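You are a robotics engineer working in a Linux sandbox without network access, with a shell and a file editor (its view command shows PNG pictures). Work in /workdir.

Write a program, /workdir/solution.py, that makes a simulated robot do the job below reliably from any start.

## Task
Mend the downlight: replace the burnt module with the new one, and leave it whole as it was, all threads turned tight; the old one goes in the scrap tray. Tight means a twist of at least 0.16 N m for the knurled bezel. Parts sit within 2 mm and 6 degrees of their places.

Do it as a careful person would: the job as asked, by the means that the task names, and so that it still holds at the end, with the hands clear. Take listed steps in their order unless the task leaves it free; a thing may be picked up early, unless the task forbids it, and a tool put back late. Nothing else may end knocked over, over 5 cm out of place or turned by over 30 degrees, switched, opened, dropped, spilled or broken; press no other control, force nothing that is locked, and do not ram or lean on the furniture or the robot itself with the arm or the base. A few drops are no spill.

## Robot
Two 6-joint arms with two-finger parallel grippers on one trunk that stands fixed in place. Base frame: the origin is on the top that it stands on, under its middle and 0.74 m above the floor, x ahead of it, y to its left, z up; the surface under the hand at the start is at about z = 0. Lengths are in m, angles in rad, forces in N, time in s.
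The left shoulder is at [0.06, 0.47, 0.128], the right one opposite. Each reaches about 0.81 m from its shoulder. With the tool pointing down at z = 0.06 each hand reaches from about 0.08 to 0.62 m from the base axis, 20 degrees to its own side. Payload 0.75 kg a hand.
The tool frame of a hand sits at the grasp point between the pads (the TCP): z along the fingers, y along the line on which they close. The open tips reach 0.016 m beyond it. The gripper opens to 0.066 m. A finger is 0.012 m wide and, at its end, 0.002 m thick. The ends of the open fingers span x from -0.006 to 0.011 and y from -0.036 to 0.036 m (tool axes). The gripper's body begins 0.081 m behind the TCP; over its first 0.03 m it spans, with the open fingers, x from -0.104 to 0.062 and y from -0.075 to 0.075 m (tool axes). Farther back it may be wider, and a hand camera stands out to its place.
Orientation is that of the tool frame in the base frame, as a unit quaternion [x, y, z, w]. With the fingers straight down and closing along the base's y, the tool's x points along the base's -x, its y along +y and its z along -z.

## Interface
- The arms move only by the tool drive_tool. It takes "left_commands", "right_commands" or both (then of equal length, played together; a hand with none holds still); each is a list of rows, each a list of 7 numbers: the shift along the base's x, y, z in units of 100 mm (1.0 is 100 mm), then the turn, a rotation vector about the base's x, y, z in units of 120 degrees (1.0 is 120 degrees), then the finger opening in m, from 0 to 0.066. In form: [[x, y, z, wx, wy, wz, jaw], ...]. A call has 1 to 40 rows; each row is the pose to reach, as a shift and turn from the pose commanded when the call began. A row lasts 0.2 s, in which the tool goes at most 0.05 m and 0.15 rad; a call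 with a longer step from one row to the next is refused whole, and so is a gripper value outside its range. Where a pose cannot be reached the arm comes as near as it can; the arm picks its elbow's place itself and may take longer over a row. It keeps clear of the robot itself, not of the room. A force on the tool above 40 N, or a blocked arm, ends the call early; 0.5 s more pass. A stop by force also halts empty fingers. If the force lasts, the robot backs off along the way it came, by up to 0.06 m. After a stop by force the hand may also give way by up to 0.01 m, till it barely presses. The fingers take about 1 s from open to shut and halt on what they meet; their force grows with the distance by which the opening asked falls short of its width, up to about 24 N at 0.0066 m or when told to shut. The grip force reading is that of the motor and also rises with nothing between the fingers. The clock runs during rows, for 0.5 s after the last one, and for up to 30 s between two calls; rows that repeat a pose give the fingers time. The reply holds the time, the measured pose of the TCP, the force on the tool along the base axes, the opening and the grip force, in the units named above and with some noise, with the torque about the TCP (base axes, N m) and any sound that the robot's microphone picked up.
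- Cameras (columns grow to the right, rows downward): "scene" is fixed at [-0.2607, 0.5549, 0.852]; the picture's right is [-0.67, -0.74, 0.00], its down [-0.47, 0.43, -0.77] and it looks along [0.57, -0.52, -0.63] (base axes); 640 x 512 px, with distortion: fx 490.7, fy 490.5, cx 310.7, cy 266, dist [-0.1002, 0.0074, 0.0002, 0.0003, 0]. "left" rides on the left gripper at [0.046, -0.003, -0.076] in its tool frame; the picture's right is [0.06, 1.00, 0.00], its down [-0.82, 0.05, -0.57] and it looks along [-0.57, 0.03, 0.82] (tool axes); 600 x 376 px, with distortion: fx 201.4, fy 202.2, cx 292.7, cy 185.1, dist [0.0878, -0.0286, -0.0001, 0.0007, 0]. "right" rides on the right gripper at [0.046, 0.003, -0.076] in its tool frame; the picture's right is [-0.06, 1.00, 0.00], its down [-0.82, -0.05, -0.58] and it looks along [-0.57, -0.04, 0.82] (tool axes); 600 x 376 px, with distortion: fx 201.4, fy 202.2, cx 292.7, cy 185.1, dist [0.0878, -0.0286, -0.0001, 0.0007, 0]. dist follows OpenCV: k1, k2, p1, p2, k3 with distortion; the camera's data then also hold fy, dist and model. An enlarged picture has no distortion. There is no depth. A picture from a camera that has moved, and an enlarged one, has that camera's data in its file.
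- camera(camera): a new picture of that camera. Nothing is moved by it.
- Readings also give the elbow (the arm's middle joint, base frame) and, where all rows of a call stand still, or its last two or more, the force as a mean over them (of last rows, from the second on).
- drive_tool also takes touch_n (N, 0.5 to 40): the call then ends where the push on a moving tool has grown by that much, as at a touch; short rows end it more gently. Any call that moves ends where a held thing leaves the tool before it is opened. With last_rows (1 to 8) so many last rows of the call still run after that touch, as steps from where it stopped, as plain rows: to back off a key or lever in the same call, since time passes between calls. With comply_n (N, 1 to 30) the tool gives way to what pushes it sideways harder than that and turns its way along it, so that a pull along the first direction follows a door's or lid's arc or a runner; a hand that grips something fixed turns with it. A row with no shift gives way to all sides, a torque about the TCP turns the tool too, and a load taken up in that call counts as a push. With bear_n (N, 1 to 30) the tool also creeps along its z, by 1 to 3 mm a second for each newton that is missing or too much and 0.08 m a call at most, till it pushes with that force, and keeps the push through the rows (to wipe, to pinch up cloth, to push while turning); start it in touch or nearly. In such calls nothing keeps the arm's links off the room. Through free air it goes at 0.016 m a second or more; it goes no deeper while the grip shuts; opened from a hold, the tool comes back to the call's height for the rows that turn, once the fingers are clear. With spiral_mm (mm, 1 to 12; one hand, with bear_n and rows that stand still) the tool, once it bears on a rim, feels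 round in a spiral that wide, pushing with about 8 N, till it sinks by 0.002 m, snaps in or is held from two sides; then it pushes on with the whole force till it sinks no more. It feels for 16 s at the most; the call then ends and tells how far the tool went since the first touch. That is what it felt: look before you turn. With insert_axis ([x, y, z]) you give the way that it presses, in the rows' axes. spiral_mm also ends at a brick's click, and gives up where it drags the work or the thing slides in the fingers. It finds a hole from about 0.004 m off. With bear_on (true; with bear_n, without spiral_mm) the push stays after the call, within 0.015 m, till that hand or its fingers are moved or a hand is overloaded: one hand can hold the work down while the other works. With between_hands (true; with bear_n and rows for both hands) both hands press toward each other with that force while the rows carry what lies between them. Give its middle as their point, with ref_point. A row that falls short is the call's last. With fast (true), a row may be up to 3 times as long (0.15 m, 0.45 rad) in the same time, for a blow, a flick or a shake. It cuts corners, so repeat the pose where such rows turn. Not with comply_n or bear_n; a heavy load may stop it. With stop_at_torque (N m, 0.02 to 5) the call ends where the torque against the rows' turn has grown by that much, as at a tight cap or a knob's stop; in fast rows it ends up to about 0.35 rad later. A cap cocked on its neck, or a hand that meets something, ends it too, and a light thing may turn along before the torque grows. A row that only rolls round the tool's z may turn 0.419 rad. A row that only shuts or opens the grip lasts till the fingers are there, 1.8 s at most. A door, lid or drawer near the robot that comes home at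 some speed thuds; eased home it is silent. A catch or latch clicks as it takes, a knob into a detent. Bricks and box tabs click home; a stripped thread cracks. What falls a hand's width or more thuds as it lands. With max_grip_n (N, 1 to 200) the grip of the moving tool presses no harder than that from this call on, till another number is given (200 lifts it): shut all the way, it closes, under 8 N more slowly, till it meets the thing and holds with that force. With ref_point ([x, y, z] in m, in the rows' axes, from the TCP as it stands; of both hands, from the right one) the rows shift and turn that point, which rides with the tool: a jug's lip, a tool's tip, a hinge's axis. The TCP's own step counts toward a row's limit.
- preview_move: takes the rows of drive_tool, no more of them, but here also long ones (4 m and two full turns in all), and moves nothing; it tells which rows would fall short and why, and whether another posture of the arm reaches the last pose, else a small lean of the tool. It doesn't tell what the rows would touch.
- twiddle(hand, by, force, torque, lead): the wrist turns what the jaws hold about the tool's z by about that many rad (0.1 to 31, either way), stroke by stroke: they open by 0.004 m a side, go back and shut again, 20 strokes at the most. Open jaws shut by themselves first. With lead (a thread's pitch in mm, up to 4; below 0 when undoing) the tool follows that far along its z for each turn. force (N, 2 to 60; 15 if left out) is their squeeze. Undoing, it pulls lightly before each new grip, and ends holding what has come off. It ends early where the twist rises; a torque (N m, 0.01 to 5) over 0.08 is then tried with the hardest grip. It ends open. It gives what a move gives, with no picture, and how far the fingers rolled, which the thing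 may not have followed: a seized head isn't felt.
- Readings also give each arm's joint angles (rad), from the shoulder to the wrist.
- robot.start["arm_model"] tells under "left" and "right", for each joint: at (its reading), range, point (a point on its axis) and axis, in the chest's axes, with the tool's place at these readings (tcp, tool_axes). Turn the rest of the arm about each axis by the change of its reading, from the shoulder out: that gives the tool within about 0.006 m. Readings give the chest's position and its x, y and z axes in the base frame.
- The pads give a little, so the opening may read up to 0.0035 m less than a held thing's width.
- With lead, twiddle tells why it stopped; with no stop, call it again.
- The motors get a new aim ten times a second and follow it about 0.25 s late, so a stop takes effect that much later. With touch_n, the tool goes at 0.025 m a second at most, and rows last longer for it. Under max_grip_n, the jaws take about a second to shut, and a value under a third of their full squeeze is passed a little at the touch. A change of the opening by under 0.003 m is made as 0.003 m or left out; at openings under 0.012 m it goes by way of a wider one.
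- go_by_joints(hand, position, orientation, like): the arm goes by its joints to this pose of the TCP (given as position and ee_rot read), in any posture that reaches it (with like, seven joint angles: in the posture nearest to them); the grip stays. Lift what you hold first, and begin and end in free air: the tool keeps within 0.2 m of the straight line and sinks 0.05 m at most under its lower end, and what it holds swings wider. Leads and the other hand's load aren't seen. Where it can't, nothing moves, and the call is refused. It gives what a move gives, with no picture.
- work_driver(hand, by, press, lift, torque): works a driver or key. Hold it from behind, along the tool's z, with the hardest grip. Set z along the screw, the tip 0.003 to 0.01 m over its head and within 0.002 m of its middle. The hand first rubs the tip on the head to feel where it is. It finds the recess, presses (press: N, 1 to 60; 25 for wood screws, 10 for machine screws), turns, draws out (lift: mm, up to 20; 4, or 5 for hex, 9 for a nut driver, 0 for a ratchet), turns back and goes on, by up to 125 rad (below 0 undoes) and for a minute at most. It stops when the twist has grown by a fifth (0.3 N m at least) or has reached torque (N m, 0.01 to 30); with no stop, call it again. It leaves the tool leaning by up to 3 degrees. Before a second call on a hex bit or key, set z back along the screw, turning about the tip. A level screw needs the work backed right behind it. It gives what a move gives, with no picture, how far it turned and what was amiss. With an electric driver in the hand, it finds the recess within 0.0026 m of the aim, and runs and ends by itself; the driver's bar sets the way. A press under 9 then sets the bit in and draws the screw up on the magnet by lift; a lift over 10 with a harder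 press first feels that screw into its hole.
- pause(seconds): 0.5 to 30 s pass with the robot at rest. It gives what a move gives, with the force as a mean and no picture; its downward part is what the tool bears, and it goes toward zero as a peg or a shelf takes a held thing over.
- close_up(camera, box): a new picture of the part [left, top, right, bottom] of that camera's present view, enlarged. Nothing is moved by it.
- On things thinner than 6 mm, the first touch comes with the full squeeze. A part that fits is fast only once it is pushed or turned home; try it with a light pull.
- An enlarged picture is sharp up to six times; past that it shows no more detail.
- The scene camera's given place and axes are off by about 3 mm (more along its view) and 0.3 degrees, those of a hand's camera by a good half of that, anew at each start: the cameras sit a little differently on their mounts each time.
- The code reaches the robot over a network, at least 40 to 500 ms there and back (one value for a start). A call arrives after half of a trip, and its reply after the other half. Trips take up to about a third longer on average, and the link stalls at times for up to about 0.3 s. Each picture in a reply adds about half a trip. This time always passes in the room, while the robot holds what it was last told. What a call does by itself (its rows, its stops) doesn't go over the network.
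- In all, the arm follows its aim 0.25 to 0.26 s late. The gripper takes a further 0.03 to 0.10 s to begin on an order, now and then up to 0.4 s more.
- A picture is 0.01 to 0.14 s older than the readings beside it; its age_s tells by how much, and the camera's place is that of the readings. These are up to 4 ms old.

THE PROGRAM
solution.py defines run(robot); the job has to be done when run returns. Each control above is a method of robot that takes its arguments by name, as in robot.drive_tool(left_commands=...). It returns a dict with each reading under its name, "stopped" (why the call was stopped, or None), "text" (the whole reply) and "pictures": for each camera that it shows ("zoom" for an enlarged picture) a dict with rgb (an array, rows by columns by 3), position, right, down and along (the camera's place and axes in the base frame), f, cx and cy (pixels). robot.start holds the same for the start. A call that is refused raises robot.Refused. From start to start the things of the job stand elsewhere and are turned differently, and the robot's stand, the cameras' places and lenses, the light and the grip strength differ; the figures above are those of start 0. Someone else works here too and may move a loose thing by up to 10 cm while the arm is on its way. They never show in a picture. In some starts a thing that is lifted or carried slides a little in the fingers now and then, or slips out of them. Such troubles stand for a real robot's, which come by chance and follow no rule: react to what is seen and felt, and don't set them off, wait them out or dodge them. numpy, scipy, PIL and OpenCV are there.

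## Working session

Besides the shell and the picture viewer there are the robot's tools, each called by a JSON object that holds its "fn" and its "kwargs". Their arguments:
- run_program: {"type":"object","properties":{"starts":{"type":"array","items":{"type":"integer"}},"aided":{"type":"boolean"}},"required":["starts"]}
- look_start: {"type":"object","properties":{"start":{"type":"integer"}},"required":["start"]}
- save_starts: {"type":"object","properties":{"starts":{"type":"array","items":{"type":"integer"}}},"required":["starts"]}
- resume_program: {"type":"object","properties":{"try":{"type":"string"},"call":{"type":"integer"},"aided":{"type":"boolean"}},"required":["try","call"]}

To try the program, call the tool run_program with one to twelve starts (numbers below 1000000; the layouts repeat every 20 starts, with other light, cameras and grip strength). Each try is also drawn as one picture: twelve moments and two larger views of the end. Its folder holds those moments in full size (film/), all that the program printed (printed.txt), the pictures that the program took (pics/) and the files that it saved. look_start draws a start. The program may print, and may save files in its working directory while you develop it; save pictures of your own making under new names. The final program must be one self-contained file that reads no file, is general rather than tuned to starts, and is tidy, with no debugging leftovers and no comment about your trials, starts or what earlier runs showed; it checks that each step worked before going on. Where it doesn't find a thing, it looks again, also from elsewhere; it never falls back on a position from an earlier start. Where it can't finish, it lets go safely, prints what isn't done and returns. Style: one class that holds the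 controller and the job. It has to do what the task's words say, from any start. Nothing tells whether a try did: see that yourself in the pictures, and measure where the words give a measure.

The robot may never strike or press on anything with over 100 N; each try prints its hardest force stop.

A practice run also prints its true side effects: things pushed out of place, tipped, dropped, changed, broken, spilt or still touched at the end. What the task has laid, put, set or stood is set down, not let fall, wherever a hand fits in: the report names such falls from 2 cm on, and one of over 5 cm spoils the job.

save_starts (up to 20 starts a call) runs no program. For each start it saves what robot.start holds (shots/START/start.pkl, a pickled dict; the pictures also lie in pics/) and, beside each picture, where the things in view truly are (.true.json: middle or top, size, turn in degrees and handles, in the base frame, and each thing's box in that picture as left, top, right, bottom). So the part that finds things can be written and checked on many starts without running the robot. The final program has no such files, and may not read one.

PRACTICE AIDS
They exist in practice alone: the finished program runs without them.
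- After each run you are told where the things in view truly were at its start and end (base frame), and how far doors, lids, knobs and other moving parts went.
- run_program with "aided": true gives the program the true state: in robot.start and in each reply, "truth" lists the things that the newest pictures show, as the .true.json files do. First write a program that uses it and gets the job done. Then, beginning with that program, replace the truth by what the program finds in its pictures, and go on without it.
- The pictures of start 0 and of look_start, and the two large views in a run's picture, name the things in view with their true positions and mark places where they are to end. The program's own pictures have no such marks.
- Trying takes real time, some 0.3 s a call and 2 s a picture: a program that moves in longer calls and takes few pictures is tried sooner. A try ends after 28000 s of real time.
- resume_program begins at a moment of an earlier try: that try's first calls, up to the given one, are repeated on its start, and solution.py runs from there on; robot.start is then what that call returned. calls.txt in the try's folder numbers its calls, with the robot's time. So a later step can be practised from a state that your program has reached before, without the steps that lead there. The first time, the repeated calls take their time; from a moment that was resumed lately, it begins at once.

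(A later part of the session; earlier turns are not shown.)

```bash
cd /workdir; sed -n 200,560p src/b_vision.py
```

```text
def pair_outline(eye):
    """The lens on the reflector."""
    body = turned(eye, (0.0225, 0), (0.0225, 0.02475), (0.0213, 0.026))
    upper = body[0][:, 2] > 0.018
    return [(only(body, upper), "pale", "green dark blue red"),
            (join([only(body, ~upper), crease(eye, 0.0225, 0.02475, 1), reflector_foot(eye)]), "any", "any"),
            (crease(eye, 0.0225, 0.018, 1), "any", "darker"), *grooves(eye, 0.026)]


def module_outline(eye, body, surround, emitter):
    disc = past_cylinder(turned(eye, (0.0205, 0), (0.0205, 0.011)), eye, 0.0115, 0.011, 0.015)
    dome = past_cylinder(turned(eye, (0.012, 0.011), (0.012, 0.0129), (0.01, 0.015)), eye, 0.0205, 0, 0.0111)
    creases = [crease(eye, 0.0205, 0.011, 1), crease(eye, 0.0205, 0, -1), only(dome, dome[0][:, 2] > 0.012)]
    return [(disc, body, surround), (join(creases), "any", "any"), (mark(eye, rim(0.0085, 0.015), 1), emitter, body)]


def burnt_outline(eye):
    return module_outline(eye, "brown", "green blue yellow red dark pale", "dark pale")


def new_outline(eye):
    dots = mark(eye, join([rim(0.00184, 0.0111, 16, x) for x in (-0.016, 0.016)]), 1)
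    return module_outline(eye, "pale", "green dark blue red", "yellow") + [(dots, "yellow brown", "pale")]


# ---------------------------------------------------------------- the things of the job
# Each has its own frame, with the origin at the middle of its foot.

def patch(xs, ys, z):
    """A grid of points, mirrored into all four quarters."""
    return np.array([(a * x, b * y, z) for x in xs for y in ys for a in (-1, 1) for b in (-1, 1)])


def border(x, y, z):
    return np.vstack([patch([x], np.linspace(0.1, 0.9, 3) * y, z), patch(np.linspace(0.1, 0.9, 3) * x, [y], z)])


# Swatches are the colours that a thing shows at points of its frame; sure is how well they have to fit.
LAMP = SimpleNamespace(name="lamp", sure=0.17, swatches=[
    [("blue", patch([0.005, 0.017], [0.034, 0.044], BLOCK_HEIGHT))],
    [("dim", ring(0.024, 0.1))], [("pale", ring(0.008, 0.097))],
    [("pale dark blue", border(0.038, 0.063, 0.008))], [("green", border(0.058, 0.083, 0))]])
TRAY = SimpleNamespace(name="scrap tray", sure=0.17, swatches=[
    [("red", border(0.055, 0.07, 0.034)), ("green", border(0.065, 0.08, 0.034))],
    [("not green", border(0.055, 0.07, 0.034))], [("not green", border(0.044, 0.059, 0))],
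    [("not red", border(0.07, 0.085, 0.034))]])

# hold and waist: heights of the finger pads on a part that stands upright and on one that doesn't;
# entry and seat: heights of its foot as it meets the lamp and at home.
Part = namedtuple("Part", "name radius height hold waist entry seat colours outline")
BURNT = Part("burnt module", 0.0205, 0.015, 0.009, 0.0055, 0.068, 0.06, "brown", burnt_outline)
NEW = Part("new module", 0.0205, 0.015, 0.009, 0.0055, 0.068, 0.06, "pale yellow", new_outline)
REFLECTOR = Part("reflector", 0.0225, 0.018, 0.011, 0.009, 0.0755, 0.071, "pale dark", reflector_outline)
LENS = Part("lens", 0.0225, 0.013, 0.011, 0.009, 0.089, 0.084, "pale", lens_outline)
PAIR = Part("reflector with its lens", 0.0225, 0.026, 0.011, 0.011, 0.0755, 0.071, "pale dark", pair_outline)
BEZEL = Part("bezel", 0.0287, 0.0515, 0.027, 0.026, 0.097, 0.053, "dim", bezel_outline)
PARTS = BURNT, NEW, REFLECTOR, LENS, PAIR, BEZEL
MENDED = NEW, REFLECTOR, LENS, BEZEL


def pieces(part, pose=np.eye(4)):
    """The single parts that make up a part, with their poses."""
    return {REFLECTOR: pose, LENS: pose @ frame(UP * (LENS.seat - REFLECTOR.seat))} if part is PAIR else {part: pose}


def sits(pose, home):
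    """Whether a round part is at home, however it is turned about its axis."""
    off = inv(home) @ pose
    return norm(off[:2, 3]) < 0.0016 and abs(off[2, 3]) < 0.0013 and tilt_of(off) < 0.05


def size_of(part):
    """The radius of the ball that holds a part."""
    return np.hypot(part.radius, part.height / 2)


def middle_of(part, pose):
    return place(pose, UP * part.height / 2)


def rise_of(part, pose):
    """Half the height that a part takes up in a pose."""
    return part.radius * np.sin(tilt_of(pose)) + part.height / 2 * abs(pose[2, 2])


def base_of(part, pose):
    """The point on which a part stands in a pose."""
    return middle_of(part, pose) - UP * rise_of(part, pose)


def stood(part, pose, point):
    return shifted(pose, point - base_of(part, pose))


def rested(part, pose):
    """The nearest pose in which a part stands on the bench on an end, or lies there on its side."""
    axis = pose[:3, 2]
    turn = swing(axis, unit(axis * (UP if abs(axis[2]) > 0.7 else LEVEL)))
    return stood(part, frame(turn=turn) @ pose, middle_of(part, pose) * LEVEL)


def flipped(part, pose):
    return pose @ frame(UP * 2 * part.waist, (np.pi, 0, 0))


def ways_to_lie(part, point, tilts):
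    """Poses of a part at a point, tilted by some angles in degrees, to all sides."""
    return [stood(part, frame(turn=UP * yaw) @ frame(turn=(0, tilt, 0)), point) for tilt in np.radians(tilts)
            for yaw in np.linspace(0, 2 * np.pi, max(1, round(24 * np.sin(tilt))), endpoint=False)]


def at_rest(pose):
    """Whether a round part stands on an end or lies on its side."""
    return abs(np.sin(2 * tilt_of(pose))) < 0.25


# ---------------------------------------------------------------- searching

def grid(xs, ys, step):
    return np.array([(x, y, 0) for x in np.arange(*xs, step) for y in np.arange(*ys, step)])


def shows(view, colours, points):
    """How far points have some colours; outside the picture they have none."""
    if colours.startswith("not "):
        return 1 - shows(view, colours[4:], points)
    return sample(mask(view, colours), project(view.lens, place(inv(view.pose), points)))


def coverage(view, spots, *swatches):
    """For each spot, the share of the points round it at which all swatches (colours, points) hold together."""
    return np.concatenate([
        np.prod([shows(view, colours, some[:, None] + points) for colours, points in swatches], 0).mean(1)
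        for some in np.array_split(spots, len(spots) // 30000 + 1)])


def halo(view, radius, count=16):
    """A circle that faces the camera."""
    return ring(radius, 0, count) @ view.pose[:3, :3].T


def search(view, thing):
    """The pose on the bench at which a thing's swatches fit a picture best, if they fit well."""
    best, pose, spots = thing.sure, None, grid((0.0, 0.7), (-0.6, 0.6), 0.004)
    for yaw in np.arange(18) * np.pi / 18:
        turn, left, score = frame(turn=UP * yaw), spots, np.ones(len(spots))
        for swatch in thing.swatches:
            if len(left):
                score = score * coverage(view, left, *((colours, place(turn, points)) for colours, points in swatch))
                left, score = left[score > 0.05], score[score > 0.05]
        if len(left) and score.max() > best:
            top = (score > 0.9 * score.max()) & (apart(left, left[score.argmax()]) < 0.03)
            best, pose = score.max(), shifted(turn, left[top].mean(0))
    return pose


def leads(view, part, posts, near):
    """Places on the bench that show a blot of a part's colours apart from known posts, the likeliest first."""
    known = np.zeros_like(view.light)
    for x, y, top, radius in posts:
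        corners = place(inv(view.pose), np.vstack([ring(radius + 0.004, z) for z in (0, top)]) + (x, y, 0))
        if corners[:, 2].min() > 0.02:
            cv2.fillConvexPoly(known, cv2.convexHull(project(view.lens, corners).astype(np.int32)), 1)
    view.masks.update(known=known, wanted=mask(view, part.colours) * (1 - known))
    spots, size = grid((-0.05, 0.65), (-0.65, 0.65), 0.005) + UP * part.hold, size_of(part)
    score = coverage(view, spots, ("wanted", np.vstack([halo(view, share * part.radius, 8) for share in (0.3, 0.8)])))
    spots, score = np.vstack([spots[score > 0.1], UP]), np.r_[score[score > 0.1], 0]
    surround = halo(view, 1.2 * size + 0.005)
    score *= coverage(view, spots, ("green red known", surround), ("green red known", -surround)) ** 2
    score *= (score > 0.04) * np.exp(-apart(spots, near) / 0.3)
    while score.max() > 0:
        close = apart(spots, spots[score.argmax()])
        yield spots[(close < size) & (score > 0.8 * score.max())].mean(0) * LEVEL
        score[close < 2 * size] = 0


# ---------------------------------------------------------------- fitting

def drawn(view, seen, edge):
    """Those points of an edge that lie in the picture, their pixels and outward directions there."""
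    points, along, out = edge
    pixels, ahead, beside = project(view.lens, place(seen, [points, points + 1e-4 * along, points + 1e-4 * out]))
    normals = unit(ahead - pixels)[:, ::-1] * (1, -1)
    normals *= np.sign((normals * (beside - pixels)).sum(1))[:, None]
    return only((points, pixels, normals), ((pixels > 4) & (pixels < np.array(view.light.shape[::-1]) - 5)).all(1))


def belongs(view, inside, outside, inner, outer):
    """How well two sets of pixels show an edge's inside and outside; each is a function that picks from an image."""
    if outside in SHADES:
        return inner(mask(view, inside)) * ramp(SHADES[outside] * (outer(view.light) - inner(view.light)), 0, 8)
    return inner(mask(view, inside)) * outer(mask(view, outside))


def evidence(view, inside, outside, direction, border):
    """Where a picture shows edges of some colours whose outside lies in one of sixteen directions."""
    key = inside, outside, direction, border
    if key not in view.masks:
        angles = direction * np.pi / 8 + np.arange(4) * np.pi / 2
        inner, left, outer, right = (
            partial(cv2.warpAffine, M=np.c_[np.eye(2), 2.5 * np.array([np.cos(angle), np.sin(angle)])],
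                    dsize=view.light.shape[::-1], borderMode=cv2.BORDER_REPLICATE) for angle in angles)
        across, along = (norm(a(view.image) - b(view.image), axis=2) for a, b in ((inner, outer), (left, right)))
        shown = (0.3 + 0.7 * belongs(view, inside, outside, inner, outer)) * ramp(across - 1.5 * along, 3, 20)
        view.masks[key] = np.pad(shown, border)
    return view.masks[key]


def slide(view, pose, outline, reach):
    """Shift a pose level, by up to reach pixels, to where its outline fits best; also gives how well it does."""
    seen, votes, count = inv(view.pose) @ pose, np.zeros((2 * reach + 1,) * 2, np.float32), 10
    for edge, inside, outside in outline(inv(seen)[:3, 3]):
        _, pixels, normals = only(drawn(view, seen, edge), slice(None, None, 2))
        directions = np.round(np.arctan2(normals[:, 1], normals[:, 0]) * 8 / np.pi).astype(int) % 16
        for (x, y), direction in zip(pixels.round().astype(int), directions):
            votes += evidence(view, inside, outside, direction, reach)[y:y + len(votes), x:x + len(votes)]
        count += len(pixels)
    row, column = np.unravel_index(cv2.GaussianBlur(votes, (0, 0), 1).argmax(), votes.shape)
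    seen[:2, 3] += (np.array([column, row]) - reach) * seen[2, 3] / view.lens["f"]
    seen[:3, 3] *= np.clip((pose - view.pose)[2, 3] / (view.pose[2, :3] @ seen[:3, 3]), 0.8, 1.25)
    return view.pose @ seen, votes.max() / count


def match_edges(view, seen, outline, reach):
    """Look along each outline point's normal for the colour change that belongs there."""
    found = [(np.zeros((0, 3)), np.zeros((0, 2)), np.zeros((0, 2)), np.zeros(0))]
    steps = np.arange(-reach - 2, reach + 3.0)
    for edge, inside, outside in outline(inv(seen)[:3, 3]):
        points, pixels, normals = drawn(view, seen, edge)
        if not len(points):
            continue
        lines = pixels[:, None] + steps[:, None] * normals[:, None]
        colour = sample(view.image, lines)
        change = norm(colour[:, 2:] - colour[:, :-2], axis=2)
        before, here, after = change[:, :-2], change[:, 1:-1], change[:, 2:]
        inner, outer = partial(sample, pixels=lines[:, :-4]), partial(sample, pixels=lines[:, 4:])
        fits = belongs(view, inside, outside, inner, outer)
        weight = np.maximum(fits, 0.25) * ramp(here, 5, 16) * (here >= before) * (here >= after)
        best = np.arange(len(points)), (weight * np.sqrt(here) * np.exp(-0.5 * (steps[2:-2] / reach) ** 2)).argmax(1)
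        fine = 0.5 * (before - after)[best] / np.minimum((before + after - 2 * here)[best], -1e-6)
        offset = best[1] - reach + np.clip(fine, -0.5, 0.5)
        found.append((points, pixels + offset[:, None] * normals, normals, weight[best]))
    return join(found)


def fit(view, pose, outline, spread=(0.01,) * 3 + (0.1,) * 3, reaches=(12, 6, 3, 3)):
    """The pose that lays an outline on the picture's edges; spread is how well the guess is known."""
    guess, x, prior = inv(view.pose) @ pose, np.zeros(6), np.array(spread) ** -2.0

    def misfit(x):
        return ((project(view.lens, place(guess @ frame(x[:3], x[3:]), points)) - pixels) * normals).sum(1)

    for reach in reaches:
        points, pixels, normals, weight = match_edges(view, guess @ frame(x[:3], x[3:]), outline, reach)
        miss = misfit(x)
        jac = np.stack([(misfit(x + 1e-6 * e) - miss) / 1e-6 for e in np.eye(6)], 1)
        for scale in np.geomspace(reach / 2, max(0.5, reach / 8), 4):
            trust = weight / (1 + (miss / scale) ** 2) ** 2 / max(1, scale) ** 2
            certainty = jac.T @ (trust[:, None] * jac) + np.diag(prior)
            step = -np.linalg.solve(certainty, jac.T @ (trust * miss) + prior * x)
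            x, miss = x + step, miss + jac @ step
    good = ((np.abs(miss) < 1.2) * ramp(weight, 0, 0.5)).sum()
    return SimpleNamespace(pose=view.pose @ guess @ frame(x[:3], x[3:]), spread=inv(certainty),
                           share=good / max(120, len(miss)), score=good - 0.4 * len(miss))


def fit_part(view, pose, part):
    """Fit a part's outline; the new module is also turned to its two dots."""
    found = fit(view, pose, part.outline, reaches=(5, 4, 3, 3))
    if part is NEW:
        dots = shows(view, "yellow brown", place(found.pose, ring(0.016, 0.011, 120)))
        dots = sum(np.roll(dots[:60] + dots[60:], k) * (4 - abs(k)) for k in range(-3, 4))
        turn = frame(turn=UP * wrap(dots.argmax() * np.pi / 60, np.pi))
        found = fit(view, found.pose @ turn, part.outline, reaches=(4, 3))
    found.part = part
    return found


def fit_lamp(view, rough):
    """The pose of the lamp on the bench, if it is made out near a rough one."""
    guess = slide(view, rough, lamp_outline, 60)[0]
    found = fit(view, guess, lamp_outline, (0.02, 0.02, 0.02, 0.03, 0.03, 0.15), (20, 12, 6, 3))
    foot, ray = found.pose[:3, 3], (found.pose - view.pose)[:3, 3]
    return frame(foot - ray * foot[2] / ray[2], UP * yaw_of(found.pose)) if found.share > 0.45 else None


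def best_of(fits, share=0.5):
    """The best of some fits, if it is good enough to be believed."""
    best = max(fits, key=lambda found: found.score, default=None)
    return best if best and best.share > share else None


def measure(view, part, guesses, reach):
    """Fits of a part's outline, from coarse to fine, to a place within reach of some guessed poses."""
    scale = view.lens["f"] / norm((guesses[0] - view.pose)[:3, 3])
    factor = min(1, 1400 / scale)
    small = shrunk(view, factor)
    slid = [slide(small, pose, part.outline, int(reach * scale * factor)) for pose in guesses]
    slid.sort(key=itemgetter(1), reverse=True)
    rough = [fit(small, pose, part.outline, (0.005,) * 3 + (0.1,) * 3, (5, 4, 3)) for pose, _ in slid[:12]]
    return [fit_part(view, found.pose, part) for found in sorted(rough, key=lambda found: -found.score)[:4]]


def is_brown(view, found):
    points = ring(0.85 * found.part.radius, 0.4 * found.part.height, 32)
    return shows(view, "brown", place(found.pose, points)).mean() > 0.3


def recognise(view, candidates, reach, vagueness):
    """Which of some (part, point) is in a picture, and how it lies; the part would stand within reach of the point.

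    Vagueness is by how much the camera's place may be off, as a share of its distance."""
    fits = []
    for tilts in [0, 180], [90], [15, 30, 45, 60, 75, 105, 120, 135, 150, 165]:
        for part, point in reversed(candidates):
            more, best = measure(view, part, ways_to_lie(part, point, tilts), reach), best_of(fits)
            more += [fit_part(view, flipped(part, found.pose), part) for found in more if found.share > 0.4]
            if best and best.part is PAIR and part in pieces(PAIR):
                more.append(fit_part(view, pieces(PAIR, best.pose)[part], part))
            for found in more:
                off = base_of(part, found.pose) - point
                astray = max(abs(off[2]), apart(off, 0) - 1.5 * reach) - vagueness * norm(point - view.pose[:3, 3])
                found.score += 15 * at_rest(found.pose) - 1000 * abs(off[2]) - 4000 * max(0, astray)
            fits += [found for found in more if found.score > FAINT and is_brown(view, found) == (part is BURNT)]
        if any(found.score > 100 and found.share > 0.75 for found in fits):
            break
    return best_of(fits)


# ---------------------------------------------------------------- room

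def hull(jaw):
    """Points on the outside of a gripper, in its tool frame."""
    fingers = [patch([0.008 + 0.1 * back], [jaw / 2 + 0.003 + 0.2 * back], 0.016 - back)
               for back in np.arange(0, 0.08, 0.015)]
    body = patch(np.linspace(0.012, 0.083, 4), [0.015, 0.045, 0.075], -0.081) - (0.021, 0, 0)
    bracket = [(x, y, z) for x, z in ((-0.112, -0.092), (-0.125, -0.118)) for y in (-0.03, 0, 0.03)]
    return np.vstack([*fingers, body, bracket])


def post_of(part, pose):
    """A post (x, y, top, radius) that takes up the room of a part."""
    return *(middle_of(part, pose) + UP * rise_of(part, pose)), part.radius + 0.01 * np.sin(tilt_of(pose))


def lift(points, posts, margin, slope):
    """How far some points would have to rise to be over the bench and over posts with sloping sides."""
    gaps = np.maximum(0, apart(points[:, None, :2], posts[:, :2]) - posts[:, 3] - margin)
    return (np.maximum(0, (posts[:, 2] - slope * gaps).max(1)) - points[:, 2]).max()


def laying(part, axis):
    """How best to put down a part whose axis in the tool's frame is given.

    Gives a cost, which grows with the quarter turns still needed to right it, and the direction to point up."""
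    options = []
    for quarters in 0, 1, -1, 2:
        up = place(frame(turn=(0, quarters * np.pi / 2, 0)), axis)
        if LEANS[0] < lean_of(up) < LEANS[1]:
            options.append(((lean_of(up) - LEAN) ** 2 + 3 * abs(quarters) * (part is not BURNT), up))
    return min(options, key=itemgetter(0))
```

```bash
cd /workdir; cat src/c_ctl.py; cat src/z_run.py; cat src/dev.py; cat src/x9.py; cat src/x7.py
```

```text
class Mender:
    """Drives both arms and does the job. A step that goes wrong raises RuntimeError."""

    def __init__(self, robot):
        self.robot = robot
        self.state = dict(robot.start)
        self.lenses = dict(robot.start["pictures"])
        self.arms = {side: self.make_arm(side) for side in ("left", "right")}
        self.worker = None  # the arm that works at the lamp
        self.jig = self.tray = None
        self.places = {}  # the pose of each single part whose place is known
        self.lost_at = np.array([0.3, 0, 0])  # where a missing part is looked for first
        self.tried = []  # tool poses of the grasps tried since the last one that held
        self.bare = []  # places where a hand has looked for a part in vain since then
        self.lenient = False  # whether a whole search has been in vain since then
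        self.calibrated, self.screwed, self.tight = False, True, False

    # ------------------------------------------------------------ readings

    def make_arm(self, side):
        model = self.state["arm_model"][side]
        chest = pose_of(self.state["chest position"], self.state["chest axes"])
        signs = MIRROR if side == "left" else np.ones(6)
        arm = SimpleNamespace(
            side=side, signs=signs, zero=np.array(model["at"])[JOINTS] * signs,
            points=place(chest, np.array(model["point"])[JOINTS]),
            axes=unit(np.array(model["axis"])[JOINTS] @ chest[:3, :3].T) * signs[:, None],
            tool=chest @ pose_of(model["tcp"], model["tool_axes"]),
            slack=np.zeros(6), jaw=OPEN, part=None, held=None)
        self.uncalibrate(arm)
        arm.shoulder, arm.q = arm.points[1], arm.zero.copy()
        arm.mount = inv(arm.tool) @ camera_pose(self.lenses[side])
        arm.aim = inverse(arm, tool_pose(place(arm.tool, PADS) + 0.008 * UP, heading_of(arm.tool)), arm.q)
        return arm

    def uncalibrate(self, arm):
        arm.errors, arm.doubt = np.zeros(len(ARM_ERRORS)), np.diag(ARM_ERRORS ** 2)

    def ask(self, control, **arguments):
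        try:
            reply = getattr(self.robot, control)(**arguments)
        except self.robot.Refused as refusal:
            raise RuntimeError(f"the robot refused: {refusal}") from refusal
        self.state.update(reply)
        for side, arm in self.arms.items():
            if side + "_position" in reply:
                pose = frame(reply[side + "_position"], Rotation.from_quat(reply[side + "_ee_rot"]).as_rotvec())
                arm.q = inverse(arm, pose, np.array(reply[side + "_joint angles"])[JOINTS] * arm.signs)
        return reply

    def hand(self, arm):
        return true_tool(arm, arm.q, arm.errors)

    def tip(self, arm):
        """The point of the tool that is steered: the held part's foot, or else the pads."""
        return arm.held[:3, 3] if arm.part else PADS

    def other(self, arm):
        return self.arms["left" if arm.side == "right" else "right"]

    def push(self, arm):
        """The upward force on a hand."""
        return self.state[arm.side + "_contact_force"][2]

    def twist(self, arm):
        """The torque with which a hand screws in."""
        return self.state[arm.side + "_ft_torque"][2]

    def width(self, arm):
        return self.state[arm.side + "_grip_width"]

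    def holds(self, arm, part):
        return abs(self.width(arm) - 2 * part.radius + 0.0015) < 0.004

    def holder(self):
        return next((arm for arm in self.arms.values() if arm.part), None)

    def bearing(self, arm, point):
        return np.arctan2(point[1] - arm.shoulder[1], point[0] - arm.shoulder[0])

    def joints_for(self, arm, pose, near=None):
        """The joint readings at which the tool truly has this pose."""
        q = near
        if near is None:
            bearing = self.bearing(arm, pose[:3, 3])
            q = np.array([bearing, 0.1, 1.7, 0, 1.3, wrap(bearing - heading_of(pose))])
        for _ in range(2):
            q = inverse(arm, shifted(pose, -arm.errors[18:]), q, joint_offsets(arm, q, arm.errors))
        return q

    def reaches(self, arm, *poses):
        return all(is_easy(self.joints_for(arm, pose)) for pose in poses)

    # ------------------------------------------------------------ where things are

    def forget(self, *parts):
        for part in parts:
            for piece in pieces(part):
                self.places.pop(piece, None)

    def missing(self, doubted=()):
        """The parts that are neither in a hand nor at a known place that is not in doubt."""
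        known = {*self.places, *(piece for arm in self.arms.values() for piece in pieces(arm.part))} - set(doubted)
        return [part for part in PARTS if known.isdisjoint(pieces(part))]

    def pile(self, point):
        """The parts that lie at a place, from the bottom up."""
        return [part for part in PARTS
                if part in self.places and apart(middle_of(part, self.places[part]), point) < 0.02]

    def stack(self):
        return self.pile(self.jig[:3, 3])

    def uppermost(self, part):
        """What is to be taken first at a part's place, and its pose. A lens that sits in the reflector stays there."""
        part = LENS if part is PAIR else part
        *lower, top = self.pile(middle_of(part, self.places[part]))
        if top is LENS and REFLECTOR in lower and sits(self.places[LENS], pieces(PAIR, self.places[REFLECTOR])[LENS]):
            return PAIR, self.places[REFLECTOR]
        return top, self.places[top]

    def at_lamp(self, point):
        return apart(point, self.jig[:3, 3]) < 0.02

    def back(self):
        """The x beyond which unknown things stand on the bench, such as the leaflet with its drawings of the parts."""
        return self.jig[0, 3] + 0.07

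    def levels(self, part, point):
        """The heights at which a part may stand at a place: on the lamp, on the bench or on a block of the jig."""
        if self.at_lamp(point):
            return np.arange(part.seat, part.entry, 0.013)
        return [0, BLOCK_HEIGHT] if apart(point, self.jig[:3, 3]) < 0.075 else [0]

    def pin_turn(self, pose):
        """The least turn that brings a module's holes in line with the pins."""
        return wrap(yaw_of(self.jig) + np.pi / 2 - yaw_of(pose), np.pi)

    def seated(self, part):
        pose = self.places.get(part, np.eye(4))
        height = np.clip(pose[2, 3], TIGHT_HEIGHT, part.seat) if part is BEZEL else part.seat
        return sits(pose, shifted(self.jig, UP * height)) and (part is not NEW or abs(self.pin_turn(pose)) < 0.08)

    def in_order(self):
        """Whether all that is on the lamp may stay there."""
        return all(part is proper and self.seated(part) for part, proper in zip(self.stack(), MENDED))

    def is_due(self, part):
        return self.in_order() and MENDED[len(self.stack())] in pieces(part)

    def scrapped(self):
        if self.tray is None or BURNT not in self.places:
            return False
        return (np.abs(place(inv(self.tray), middle_of(BURNT, self.places[BURNT]))) < (0.045, 0.06, 0.03)).all()

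    def obstacles(self, but=None, lamp=NEW.entry):
        """Posts (x, y, top, radius) that stand for the jig, the lamp up to some height, the tray and the parts."""
        shapes = [(self.jig, [UP * lamp], 0.026), (self.jig, patch([0.011], [0.039], BLOCK_HEIGHT), 0.015),
                  (self.jig, patch([0.02], [0.015, 0.045], 0.009), 0.028)]
        if self.tray is not None:
            shapes += [(self.tray, border(0.053, 0.068, 0.035), 0.012), (self.tray, [UP * TRAY_FLOOR], 0.04)]
        posts = [(*point, radius) for pose, points, radius in shapes for point in place(pose, points)]
        return np.array(posts + [post_of(part, pose) for part, pose in self.places.items() if part not in pieces(but)])

    # ------------------------------------------------------------ moving

    def drive(self, arm, aims, **options):
        """Play joint aims as rows, keeping track of the aim and of each joint's slack; tells if a stop ended it."""
        aims = [aim for a, b in zip([arm.aim, *aims], aims) for aim in short_steps(arm, a, b)]
        for first in range(0, len(aims), 40):
            path, before = np.array([arm.aim, *aims[first:first + 40]]), arm.q
            start, *poses = (forward(arm, aim)[0] for aim in path)
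            rows = [[*(pose - start)[:3, 3] * 10, *turn_of(pose @ inv(start)) / np.radians(120), arm.jaw]
                    for pose in poses]
            reply = self.ask("drive_tool", **{arm.side + "_commands": np.array(rows).tolist()}, **options)
            moved = arm.q - before
            if reply["stopped"]:
                path = np.concatenate([np.linspace(a, b, 20) for a, b in zip(path, path[1:])])
                path = path[:norm(path - (arm.aim + moved), axis=1).argmin() + 1]
            if len(rows) == 1:
                slack = np.clip(arm.slack + path[-1] - arm.aim - moved, -PLAY, PLAY)
                arm.slack = np.where(np.abs(moved) > 0.003, np.sign(moved) * PLAY, slack)
            else:
                for step in np.diff(path, axis=0):
                    arm.slack = np.clip(arm.slack + step, -PLAY, PLAY)
            arm.aim = path[-1]
            lag = twist_of(inv(forward(arm, arm.q)[0]) @ forward(arm, arm.aim)[0])
            if (reply["stopped"] and not options) or norm(lag[:3]) > 0.06 or norm(lag[3:]) > 0.25:
                raise RuntimeError(reply["stopped"] or f"the {arm.side} arm does not get where it is sent")
            if reply["stopped"]:
                return True
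        return False

    def halt(self, arm):
        """Aim an arm at the place where it is, since a stop may have left its aim elsewhere."""
        arm.aim, arm.slack = arm.q - SAG, np.zeros(6)
        pose = forward(arm, arm.aim)[0]
        with suppress(RuntimeError):
            self.ask("go_by_joints", hand=arm.side, position=pose[:3, 3].tolist(),
                     orientation=Rotation.from_matrix(pose[:3, :3]).as_quat().tolist(),
                     like=np.insert(arm.aim * arm.signs, 2, 0).tolist())

    def follow(self, arm, path):
        """Lead the joints along a path, with each aim ahead of its joint by the joint's play."""
        aims, slack, last = [], arm.slack, arm.q
        for q in path:
            slack, last = np.clip(slack + 4 * (q - last), -PLAY, PLAY), q
            aims.append(arm.aim + q - arm.q + slack - arm.slack)
        self.drive(arm, aims)

    def travel(self, arm, goal, raised=None):
        """Go straight to a tool pose, unless that stretches the wrist out; raised lifts each pose of the way."""
        start, end = self.hand(arm), self.joints_for(arm, goal)
        end[5] = np.clip(wrap(end[5]), -ROLL_LIMIT - 0.2, ROLL_LIMIT + 0.2)
        shift, tilt = (goal - start)[:3, 3], swing(start[:3, 2], goal[:3, 2])
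        swept = max(norm(tilt), abs(end[0] - arm.q[0])) + abs(end[5] - arm.q[5])
        count = int(max(norm(shift) / (0.02 if arm.part else 0.03), swept / 0.11)) + 1
        path, q = [], arm.q
        for share in np.arange(1, count + 1) / count:
            pose = frame(turn=tilt * share) @ start
            pose[:3, 3] = start[:3, 3] + shift * share
            q = self.joints_for(arm, pose, q)
            path.append(np.r_[q[:5], arm.q[5] + (end[5] - arm.q[5]) * share])
        if min(q[4] for q in path) < 0.25 < end[4]:
            path = np.linspace(arm.q, end, count + 1)[1:]
        if raised:
            path = [self.joints_for(arm, raised(true_tool(arm, q, arm.errors)), q) for q in path]
        self.follow(arm, path)

    def hop(self, arm, goal, spare=0.0):
        """Go to a tool pose, rising over whatever stands in the way, with some height to spare."""
        start, posts, points = self.hand(arm), self.obstacles(lamp=BEZEL.seat + BEZEL.height), hull(OPEN)
        if arm.part:
            rims = [ring(arm.part.radius, z) for z in (0, arm.part.height)]
            posts, points = self.obstacles(), np.vstack([hull(2 * arm.part.radius), place(arm.held, np.vstack(rims))])

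        def raised(pose):
            slopes = [end[2, 3] - apart(pose[:3, 3], end[:3, 3]) - pose[2, 3] for end in (start, goal)]
            outside = place(pose, points)
            needed = max(lift(outside, posts, 0.015, 1) + 0.015, (0.02 if arm.part else 0.06) - outside[:, 2].min())
            return shifted(pose, UP * max(spare + needed, *slopes))

        if apart(start[:3, 3], goal[:3, 3]) > 0.015 or start[:3, 2] @ goal[:3, 2] < 0.95:
            if raised(start)[2, 3] > start[2, 3] + 0.003:
                self.travel(arm, raised(start))
            self.travel(arm, goal, raised)
            if raised(goal)[2, 3] < goal[2, 3] + 0.003:
                return
        self.travel(arm, goal)

    def rise(self, arm, by):
        self.travel(arm, shifted(self.hand(arm), UP * by))

    def rest(self, arm):
        """Take a hand out of the way, to its own side."""
        goal = tool_pose((0.27, arm.shoulder[1], 0.26), 0)
        if apart(self.hand(arm)[:3, 3], goal[:3, 3]) > 0.05:
            if self.hand(arm)[2, 3] < 0.14:
                self.rise(arm, 0.15 - self.hand(arm)[2, 3])
            self.travel(arm, goal)

    def nudge(self, arm, shift, turn):
        """Shift the tip by a little while turning the tool, allowing for the play in the joints."""
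        pose, jac = forward(arm, arm.q)
        effect = jac[:3] - np.cross(pose[:3, :3] @ self.tip(arm), jac[3:].T).T
        aim, aim_jac = forward(arm, arm.aim)
        free = -0.8 * (PLAY + arm.slack), 0.8 * (PLAY - arm.slack)
        order = np.r_[0, 0, 0, turn]
        for gain in [1] + [0.8] * 7:
            turns = np.linalg.solve(aim_jac, order)
            order[:3] += gain * (shift - effect @ (turns - np.clip(turns, *free)))
        order[:3] *= min(1, 0.04 / (norm(order[:3]) + 1e-9))
        self.drive(arm, [inverse(arm, frame(aim[:3, 3] + order[:3], turn) @ frame(turn=turn_of(aim)), arm.aim)])

    def miss(self, arm, goal):
        """The shift of the tip, and the turn if it is worth making, that take the tool to a pose."""
        hand = self.hand(arm)
        turn = turn_of(goal @ inv(hand))
        return place(goal, self.tip(arm)) - place(hand, self.tip(arm)), turn * (norm(turn) > 0.01)

    def settle(self, arm, goal, within):
        """Nudge the tool until its tip is where it would be at a pose."""
        for _ in range(12):
            shift, turn = self.miss(arm, goal)
            level = abs(shift[2]) < 0.0015
            if level and norm(shift[:2]) < within and norm(turn) < 0.02:
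                return
            self.nudge(arm, shift * (0.8, 0.8, 0 if level else 0.6), 0.5 * turn)
        if norm(self.miss(arm, goal)[0]) > 0.004:
            raise RuntimeError("the hand does not get to its place")

    def creep(self, arm, goal, pace=0.004):
        """Go up or down to a tool pose until there or until something is met; tells how far short it is."""
        shift, turn = self.miss(arm, goal)
        way, free, stalls = np.sign(shift[2]), None, 0
        for _ in range(40):
< truncated lines 299-319 >
...pening
        self.drive(arm, [arm.aim])

    # ------------------------------------------------------------ looking

    def look(self, camera, centre=None, radius=0.0):
        """A view from a camera: the whole picture, or enlarged round a ball."""
        lens, arm = self.lenses[camera], self.arms.get(camera)
        if centre is None:
            picture = self.ask("camera", camera=camera)["pictures"][camera]
        else:
            pose = true_camera(arm, arm.q, arm.errors) if arm else camera_pose(lens)
            corners = place(inv(pose), centre) + radius * np.vstack([np.eye(3), -np.eye(3)])
            pixels, size = project(lens, corners), np.array(np.shape(lens["rgb"])[1::-1])
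            half = size * np.clip((np.ptp(pixels, axis=0) / size).max(), 1 / 6, 1) / 2
            middle = np.clip((pixels.min(0) + pixels.max(0)) / 2, half, size - half)
            box = np.r_[middle - half, middle + half].round().astype(int).tolist()
            picture = self.ask("close_up", camera=camera, box=box)["pictures"]["zoom"]
        pose = camera_pose(picture)
        if arm:
            arm.q = inverse(arm, pose @ inv(arm.mount), arm.q)
            pose = true_camera(arm, arm.q, arm.errors)
        return make_view(picture, pose)

    def correct(self, arm, view, found, known, leeway):
        """Correct an arm's model by a thing that it sees, whose pose is known within some leeway.

        Gives the thing's pose as the corrected arm sees it, or None if the two don't agree."""
        seen, axes = inv(view.pose) @ found.pose, np.kron(np.eye(2), known[:3, :3])

        def misfit(errors):
            return axes @ twist_of(inv(true_camera(arm, arm.q, errors) @ seen) @ known)

        errors, noise = arm.errors, 2 * axes @ found.spread @ axes.T + np.diag(np.square(leeway))
        for _ in range(3):
            miss = misfit(errors)
            jac = np.stack([(misfit(errors + 1e-5 * e) - miss) / 1e-5 for e in np.eye(len(errors))], 1)
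            weight, miss = inv(jac @ arm.doubt @ jac.T + noise), miss + jac @ (arm.errors - errors)
            gain = arm.doubt @ jac.T @ weight
            errors = arm.errors - gain @ miss
        if miss @ weight @ miss > 80:
            return None
        arm.errors, arm.doubt = errors, arm.doubt - gain @ jac @ arm.doubt
        return true_camera(arm, arm.q, errors) @ seen

    def grounded(self, camera, view, found):
        """The pose of a part that is seen on the bench. Lying free and seen from close by, it corrects the arm."""
        part, pose, posts = found.part, found.pose, self.obstacles()
        base = base_of(part, pose)
        if norm(base - view.pose[:3, 3]) > 0.22:
            return stood(part, pose, base * LEVEL + UP * min(self.levels(part, base), key=lambda z: abs(z - base[2])))
        if found.share < 0.7 or (apart(posts[:, :2], base[:2]) - posts[:, 3]).min() < part.radius:
            return pose
        leeway = (1, 1, 4e-4, 4e-3, 4e-3, 1) if abs(pose[2, 2]) > 0.7 else (1, 1, 3e-3, 1, 1, 1)
        corrected = self.correct(self.arms[camera], view, found, rested(part, pose), leeway)
        return pose if corrected is None else rested(part, corrected)

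    def sight(self, camera, point, reach=0.02):
        """Look closely at a place, and note which part is uppermost there and how it lies; gives that part, if any."""
        pile = self.pile(point)
        candidates = [(part, point * LEVEL + UP * z) for part in self.missing(pile) for z in self.levels(part, point)]
        if not candidates:
            return None
        middle = np.mean([foot + UP * part.height / 2 for part, foot in candidates], 0)
        view = self.look(camera, middle, max(size_of(part) for part, _ in candidates) + reach)
        vague = camera != "scene" and not (self.calibrated and camera == self.worker.side)
        found = recognise(view, candidates, reach, 0.1 if vague else 0.012 if camera == "scene" else 0.025)
        if not found or found.score < (FAINT if (pile or self.lenient) and point[0] < self.back() else CLEAR):
            return None
        top = post_of(found.part, found.pose)[2]
        self.forget(*(part for part in pile
                      if part.entry >= found.part.entry or post_of(part, self.places[part])[2] > top))
        pose = found.pose if self.at_lamp(point) else self.grounded(camera, view, found)
        self.places.update(pieces(found.part, pose))
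        return found.part

    def review(self):
        """See what is on top of the lamp, from three sides if need be, and that the lens shows in the bezel."""
        arm, middle = self.worker, self.jig[:3, 3]
        self.rest(self.other(arm))
        arm.jaw, height = OPEN, 0.17 if BEZEL in self.missing() else 0.13
        for turn in 0, 0.8, -0.8:
            self.hop(arm, tool_pose(middle + height * UP, self.bearing(arm, middle) + turn, LEAN))
            if self.sight(arm.side, middle, 0.012):
                break
        else:
            self.forget(*self.stack())
        if self.seated(BEZEL) and self.seated(LENS):
            if shows(self.look(arm.side), "pale", middle + ring(0.01, LENS.seat + LENS.height)).mean() < 0.5:
                self.forget(LENS)

    def viewpoints(self, cameras):
        """Cameras to search with: first as they stand, then with the hands out of the way and at other places."""
        yield from cameras
        if self.holder():
            return
        if self.calibrated:
            self.review()
        arms = sorted(self.arms.values(), key=lambda arm: apart(arm.shoulder, self.lost_at))
        for arm in arms:
            self.rest(arm)
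        yield "scene"
        for arm in arms:
            inward = -np.sign(arm.shoulder[1])
            for bearing in sorted(inward * np.array([-0.7, 0, 0.7, 1.2]),
                                  key=lambda bearing: abs(bearing - self.bearing(arm, self.lost_at))):
                point = place(frame(arm.shoulder * LEVEL, UP * bearing), (0.3, 0, 0.24))
                self.travel(arm, tool_pose(point, bearing, -0.1))
                yield arm.side if arm.side in cameras else "scene"
            self.rest(arm)

    def locate(self, thing, *cameras):
        """The pose of the lamp or the tray."""
        for camera in self.viewpoints(cameras):
            pose = search(self.look(camera), thing)
            if pose is not None and thing is LAMP:
                pose = fit_lamp(self.look(camera, pose[:3, 3] + 0.04 * UP, 0.1), pose)
            if pose is not None:
                return pose
        raise RuntimeError(f"the {thing.name} is nowhere to be seen")

    def scan(self, camera, part):
        """Look closely at the likeliest places that show a part's colours, until some missing part turns up."""
        posts = self.obstacles(lamp=BEZEL.seat + BEZEL.height)
        points = leads(self.look(camera), part, posts[posts[:, 2] > TRAY_FLOOR], self.lost_at)
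        points = (point for point in points if sum(apart(point, bare) < 0.04 for bare in self.bare) < 2)
        return any(self.sight(camera, point, 0.03) for point in islice(points, 3))

    def find(self):
        """Find one of the missing parts."""
        missing = self.missing()
        for camera in self.viewpoints(["scene", *self.arms]):
            if self.missing() != missing or self.scan(camera, missing[0]):
                return
        self.bare, self.lenient = [], True
        raise RuntimeError(f"the {missing[0].name} is nowhere to be seen")

    def inspect(self, arm, part, guess):
        """The pose of a part that should be close to a guessed one, or pitched from it, if it is seen so."""
        middle, across = middle_of(part, guess), self.hand(arm)[:3, 1]
        guesses = [frame(middle, across * pitch) @ frame(-middle) @ guess for pitch in (0, 0.15, -0.15, 0.3, -0.3)]
        found = best_of(measure(self.look(arm.side, middle, size_of(part) + 0.008), part, guesses, 0.012))
        return found and found.pose

    def check_hold(self, arm):
        """Measure how the part lies in the hand."""
        part, guess = arm.part, self.hand(arm) @ arm.held
        pose = self.inspect(arm, part, guess) if self.holds(arm, part) else None
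        if pose is None or norm(middle_of(part, pose) - middle_of(part, guess)) > 0.008:
            raise RuntimeError(f"the {part.name} is not in the hand as it should be")
        arm.held = inv(self.hand(arm)) @ pose


def run(robot):
    Mender(robot).mend()

import pickle, base64
np.set_printoptions(precision=2, suppress=True, linewidth=170)
NAMED={p.name:p for p in PARTS}
LOG=open('log.txt','w'); _print=print
def print(*a,**k):
    _print(*a,**k)
    if 'file' not in k: _print(*a,file=LOG,flush=True)
_recognise=recognise; LAST={}
def recognise(view,points,reach,vague):
    f=_recognise(view,points,reach,vague); LAST.update(found=f,points=points,reach=reach); return f
class Dev(Mender):
    def __init__(s, robot, load=None):
        s.log=[]; s.views=[]; s.n=0; s.depth=0; s.k=0
        if load:
            d=pickle.loads(base64.b64decode(load)); s.__dict__.update(d); s.robot=robot; s.state=dict(robot.start); s.depth=0
            s.places={NAMED[n]:p for n,p in s.places.items()}
            for a in s.arms.values(): a.part=a.part and NAMED[a.part]
            for k,l in s.lenses.items(): l['rgb']=np.zeros(l['rgb'],np.uint8)
            s.ask('pause',seconds=.5)
        else: super().__init__(robot)
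    def p(s,*a): print(f'{s.n:3d} {s.state.get("clock",0):5.0f}'+'  '*s.depth,*a,file=LOG,flush=True)
    def ask(s, control, **a):
        r=super().ask(control, **a); s.n+=1
        s.log.append((control,a,{k:v for k,v in r.items() if k not in('pictures','text')}))
        x=[l for l in r['text'].split('\n') if l and not l.startswith(('left','right','chest','clock')) and control in('drive_tool','pause')]
        if x: s.p('>>',x)
        return r
    def mark(s):
        d={k:v for k,v in s.__dict__.items() if k not in('robot','state','log','views','places','arms','worker')}
        d['arms']={k:SimpleNamespace(**{**vars(a),'part':a.part and a.part.name}) for k,a in s.arms.items()}; d['worker']=s.worker and d['arms'][s.worker.side]
        d['places']={p.name:x for p,x in s.places.items()}
        d['lenses']={k:{**l,'rgb':np.shape(l['rgb'])} for k,l in s.lenses.items()}
        open('marks.txt','a').write(f'{s.n} '+base64.b64encode(pickle.dumps(d)).decode()+'\n')
    def works(s,action):
        s.mark(); s.p('====',action.__name__,{p.name[:4]:(middle_of(p,x)*1e3).round().astype(int).tolist()+[round(np.degrees(tilt_of(x)))] for p,x in s.places.items()}); return super().works(action)
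    def look(s,camera,centre=None,radius=0.):
        v=super().look(camera,centre,radius); s.views.append(dict(n=s.n,tag=camera,pic={k:x for k,x in v.lens.items() if k!='rgb'},pose=v.pose,jig=s.jig,centre=centre)); return v
    def told(s,part,pose): return f'{part.name} at {(base_of(part,pose)-s.jig[:3,3]*s.at_lamp(pose[:3,3]))*1e3} tilt {np.degrees(tilt_of(pose)):.1f} yaw {np.degrees(yaw_of(pose)):.1f}'
    def sight(s,camera,point,reach=.02):
        LAST.clear(); r=super().sight(camera,point,reach); f=LAST.get('found')
        if LAST: s.views[-1].update(points={p.name:x for p,x in LAST['points'][::-1]},reach=reach,part=f and f.part.name,found=f and f.pose)
        s.p('sight',camera,point*1e3,[p.name[:4] for p,_ in LAST.get('points',[])],f and f'share {f.share:.2f} score {f.score:.0f} '+s.told(f.part,f.pose)+('' if r else ' REJECTED')); return r
    def scan(s,camera,part):
        s.p('scan',camera,part.name); k=len(s.views); posts=s.obstacles(lamp=BEZEL.seat+BEZEL.height)
        try: return super().scan(camera,part)
        finally: s.views[k].update(scan=part.name,posts=posts,near=s.lost_at)
    def inspect(s,arm,part,guess):
        pose=super().inspect(arm,part,guess); s.views[-1].update(part=part.name,guess=guess,found=pose)
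        s.p('inspect',None if pose is None else s.told(part,pose)+f' d {(middle_of(part,pose)-middle_of(part,guess))*1e3} {np.degrees(norm(pose[:3,2]-guess[:3,2])):.1f}'); return pose
    def correct(s,arm,view,found,known,leeway):
        h=s.hand(arm); r=super().correct(arm,view,found,known,leeway); s.p('correct',r is not None,f'share {found.share:.2f}',twist_of(inv(h)@s.hand(arm))*1e3); return r
    def locate(s,thing,*c):
        r=super().locate(thing,*c); s.p('locate',thing.name,r[:2,3]*1e3,round(np.degrees(yaw_of(r)))); return r
    def nudge(s,arm,shift,turn):
        super().nudge(arm,shift,turn); s.say(arm,'. %5.1f'%(shift[2]*1e3),s.tip(arm))
    def grip(s,arm,o): super().grip(arm,o); s.say(arm,'grip')
    def roll(s,arm,angle,pace=.4,**o): r=super().roll(arm,angle,pace,**o); s.say(arm,'roll %.2f'%angle); return r
    def travel(s,arm,goal,height=None): super().travel(arm,goal,height); s.say(arm,'travel err %s'%((s.hand(arm)-goal)[:3,3]*1e3).round(1))
    def say(s,arm,t='',point=PADS):
        T=s.hand(arm); h=arm.side; P=T@arm.held if arm.part else T
        s.p(t,h[0],((place(T,point)-(0 if s.jig is None else s.jig[:3,3]))*1e3).round(1),'tilt',np.degrees(P[:2,2]).round(1),'q6 %.2f'%arm.q[5],'F',s.state[h+'_contact_force'],'M',s.state[h+'_ft_torque'],'w',s.state[h+'_grip_width'])
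    def save(s): pickle.dump(s.log,open('log.pkl','wb')); pickle.dump(s.views,open('views.pkl','wb'))
def traced(name):
    def f(s,*a,**k):
        s.p(name.upper(),*[getattr(x,'name',None) or getattr(x,'side',None) or (x if isinstance(x,(str,float)) else x*1e3 if np.shape(x)==(3,) else '') for x in a]); s.depth+=1
        try: return getattr(Mender,name)(s,*a,**k)
        finally: s.depth-=1
    setattr(Dev,name,f)
for n_ in 'survey calibrate approach grasp take let_go set_down scrap seat unload review clasp unscrew tighten snug find rest settle creep'.split(): traced(n_)
class Faulty(Dev):
    def plan(s):
        s.rng=np.random.default_rng(int(abs(s.state['left_position'][0]*1e4+s.state['right_position'][1]*1e8))+SEED); s.leg=0
        s.faults=set(s.rng.choice(6,2,replace=False).tolist())
    def deliver(s,arm):
        leg=s.leg; s.leg+=1
        if leg not in s.faults: return super().deliver(arm)
        r=s.rng; m=s.jig[:3,3]; b=s.bearing(arm,m); mode=r.choice(['edge','tumble'])
        if arm is not s.worker: mode='tumble'; m=s.hand(arm)[:3,3]*LEVEL
        a=r.uniform(0,6.28); way=np.array([np.cos(a),np.sin(a),0])
        if mode=='edge':
            top=max([NEW.entry]+[post_of(p,s.places[p])[2] for p in s.stack()])
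            tool=s.carrying(arm,m+way*r.uniform(.005,.045)+UP*(top+r.uniform(.008,.02)),b)
        else:
            way[0]=-abs(way[0]); tool=tool_pose(m+way*r.uniform(.08,.13)+UP*r.uniform(.07,.11),b,r.choice([-.5,-.3,.7,.9]))
        s.hop(arm,tool); print('FAULT',mode,arm.part.name,((place(s.hand(arm),PADS)-s.jig[:3,3])*1e3).round())
        s.grip(arm,OPEN); s.grip(arm,0)
        raise RuntimeError('dropped')
SEED=2
def run(robot):
    s=Faulty(robot); s.plan()
    try: s.mend()
    finally: s.save()
def run(robot):
    s=Dev(robot)
    try: s.mend()
    finally: s.save()
```

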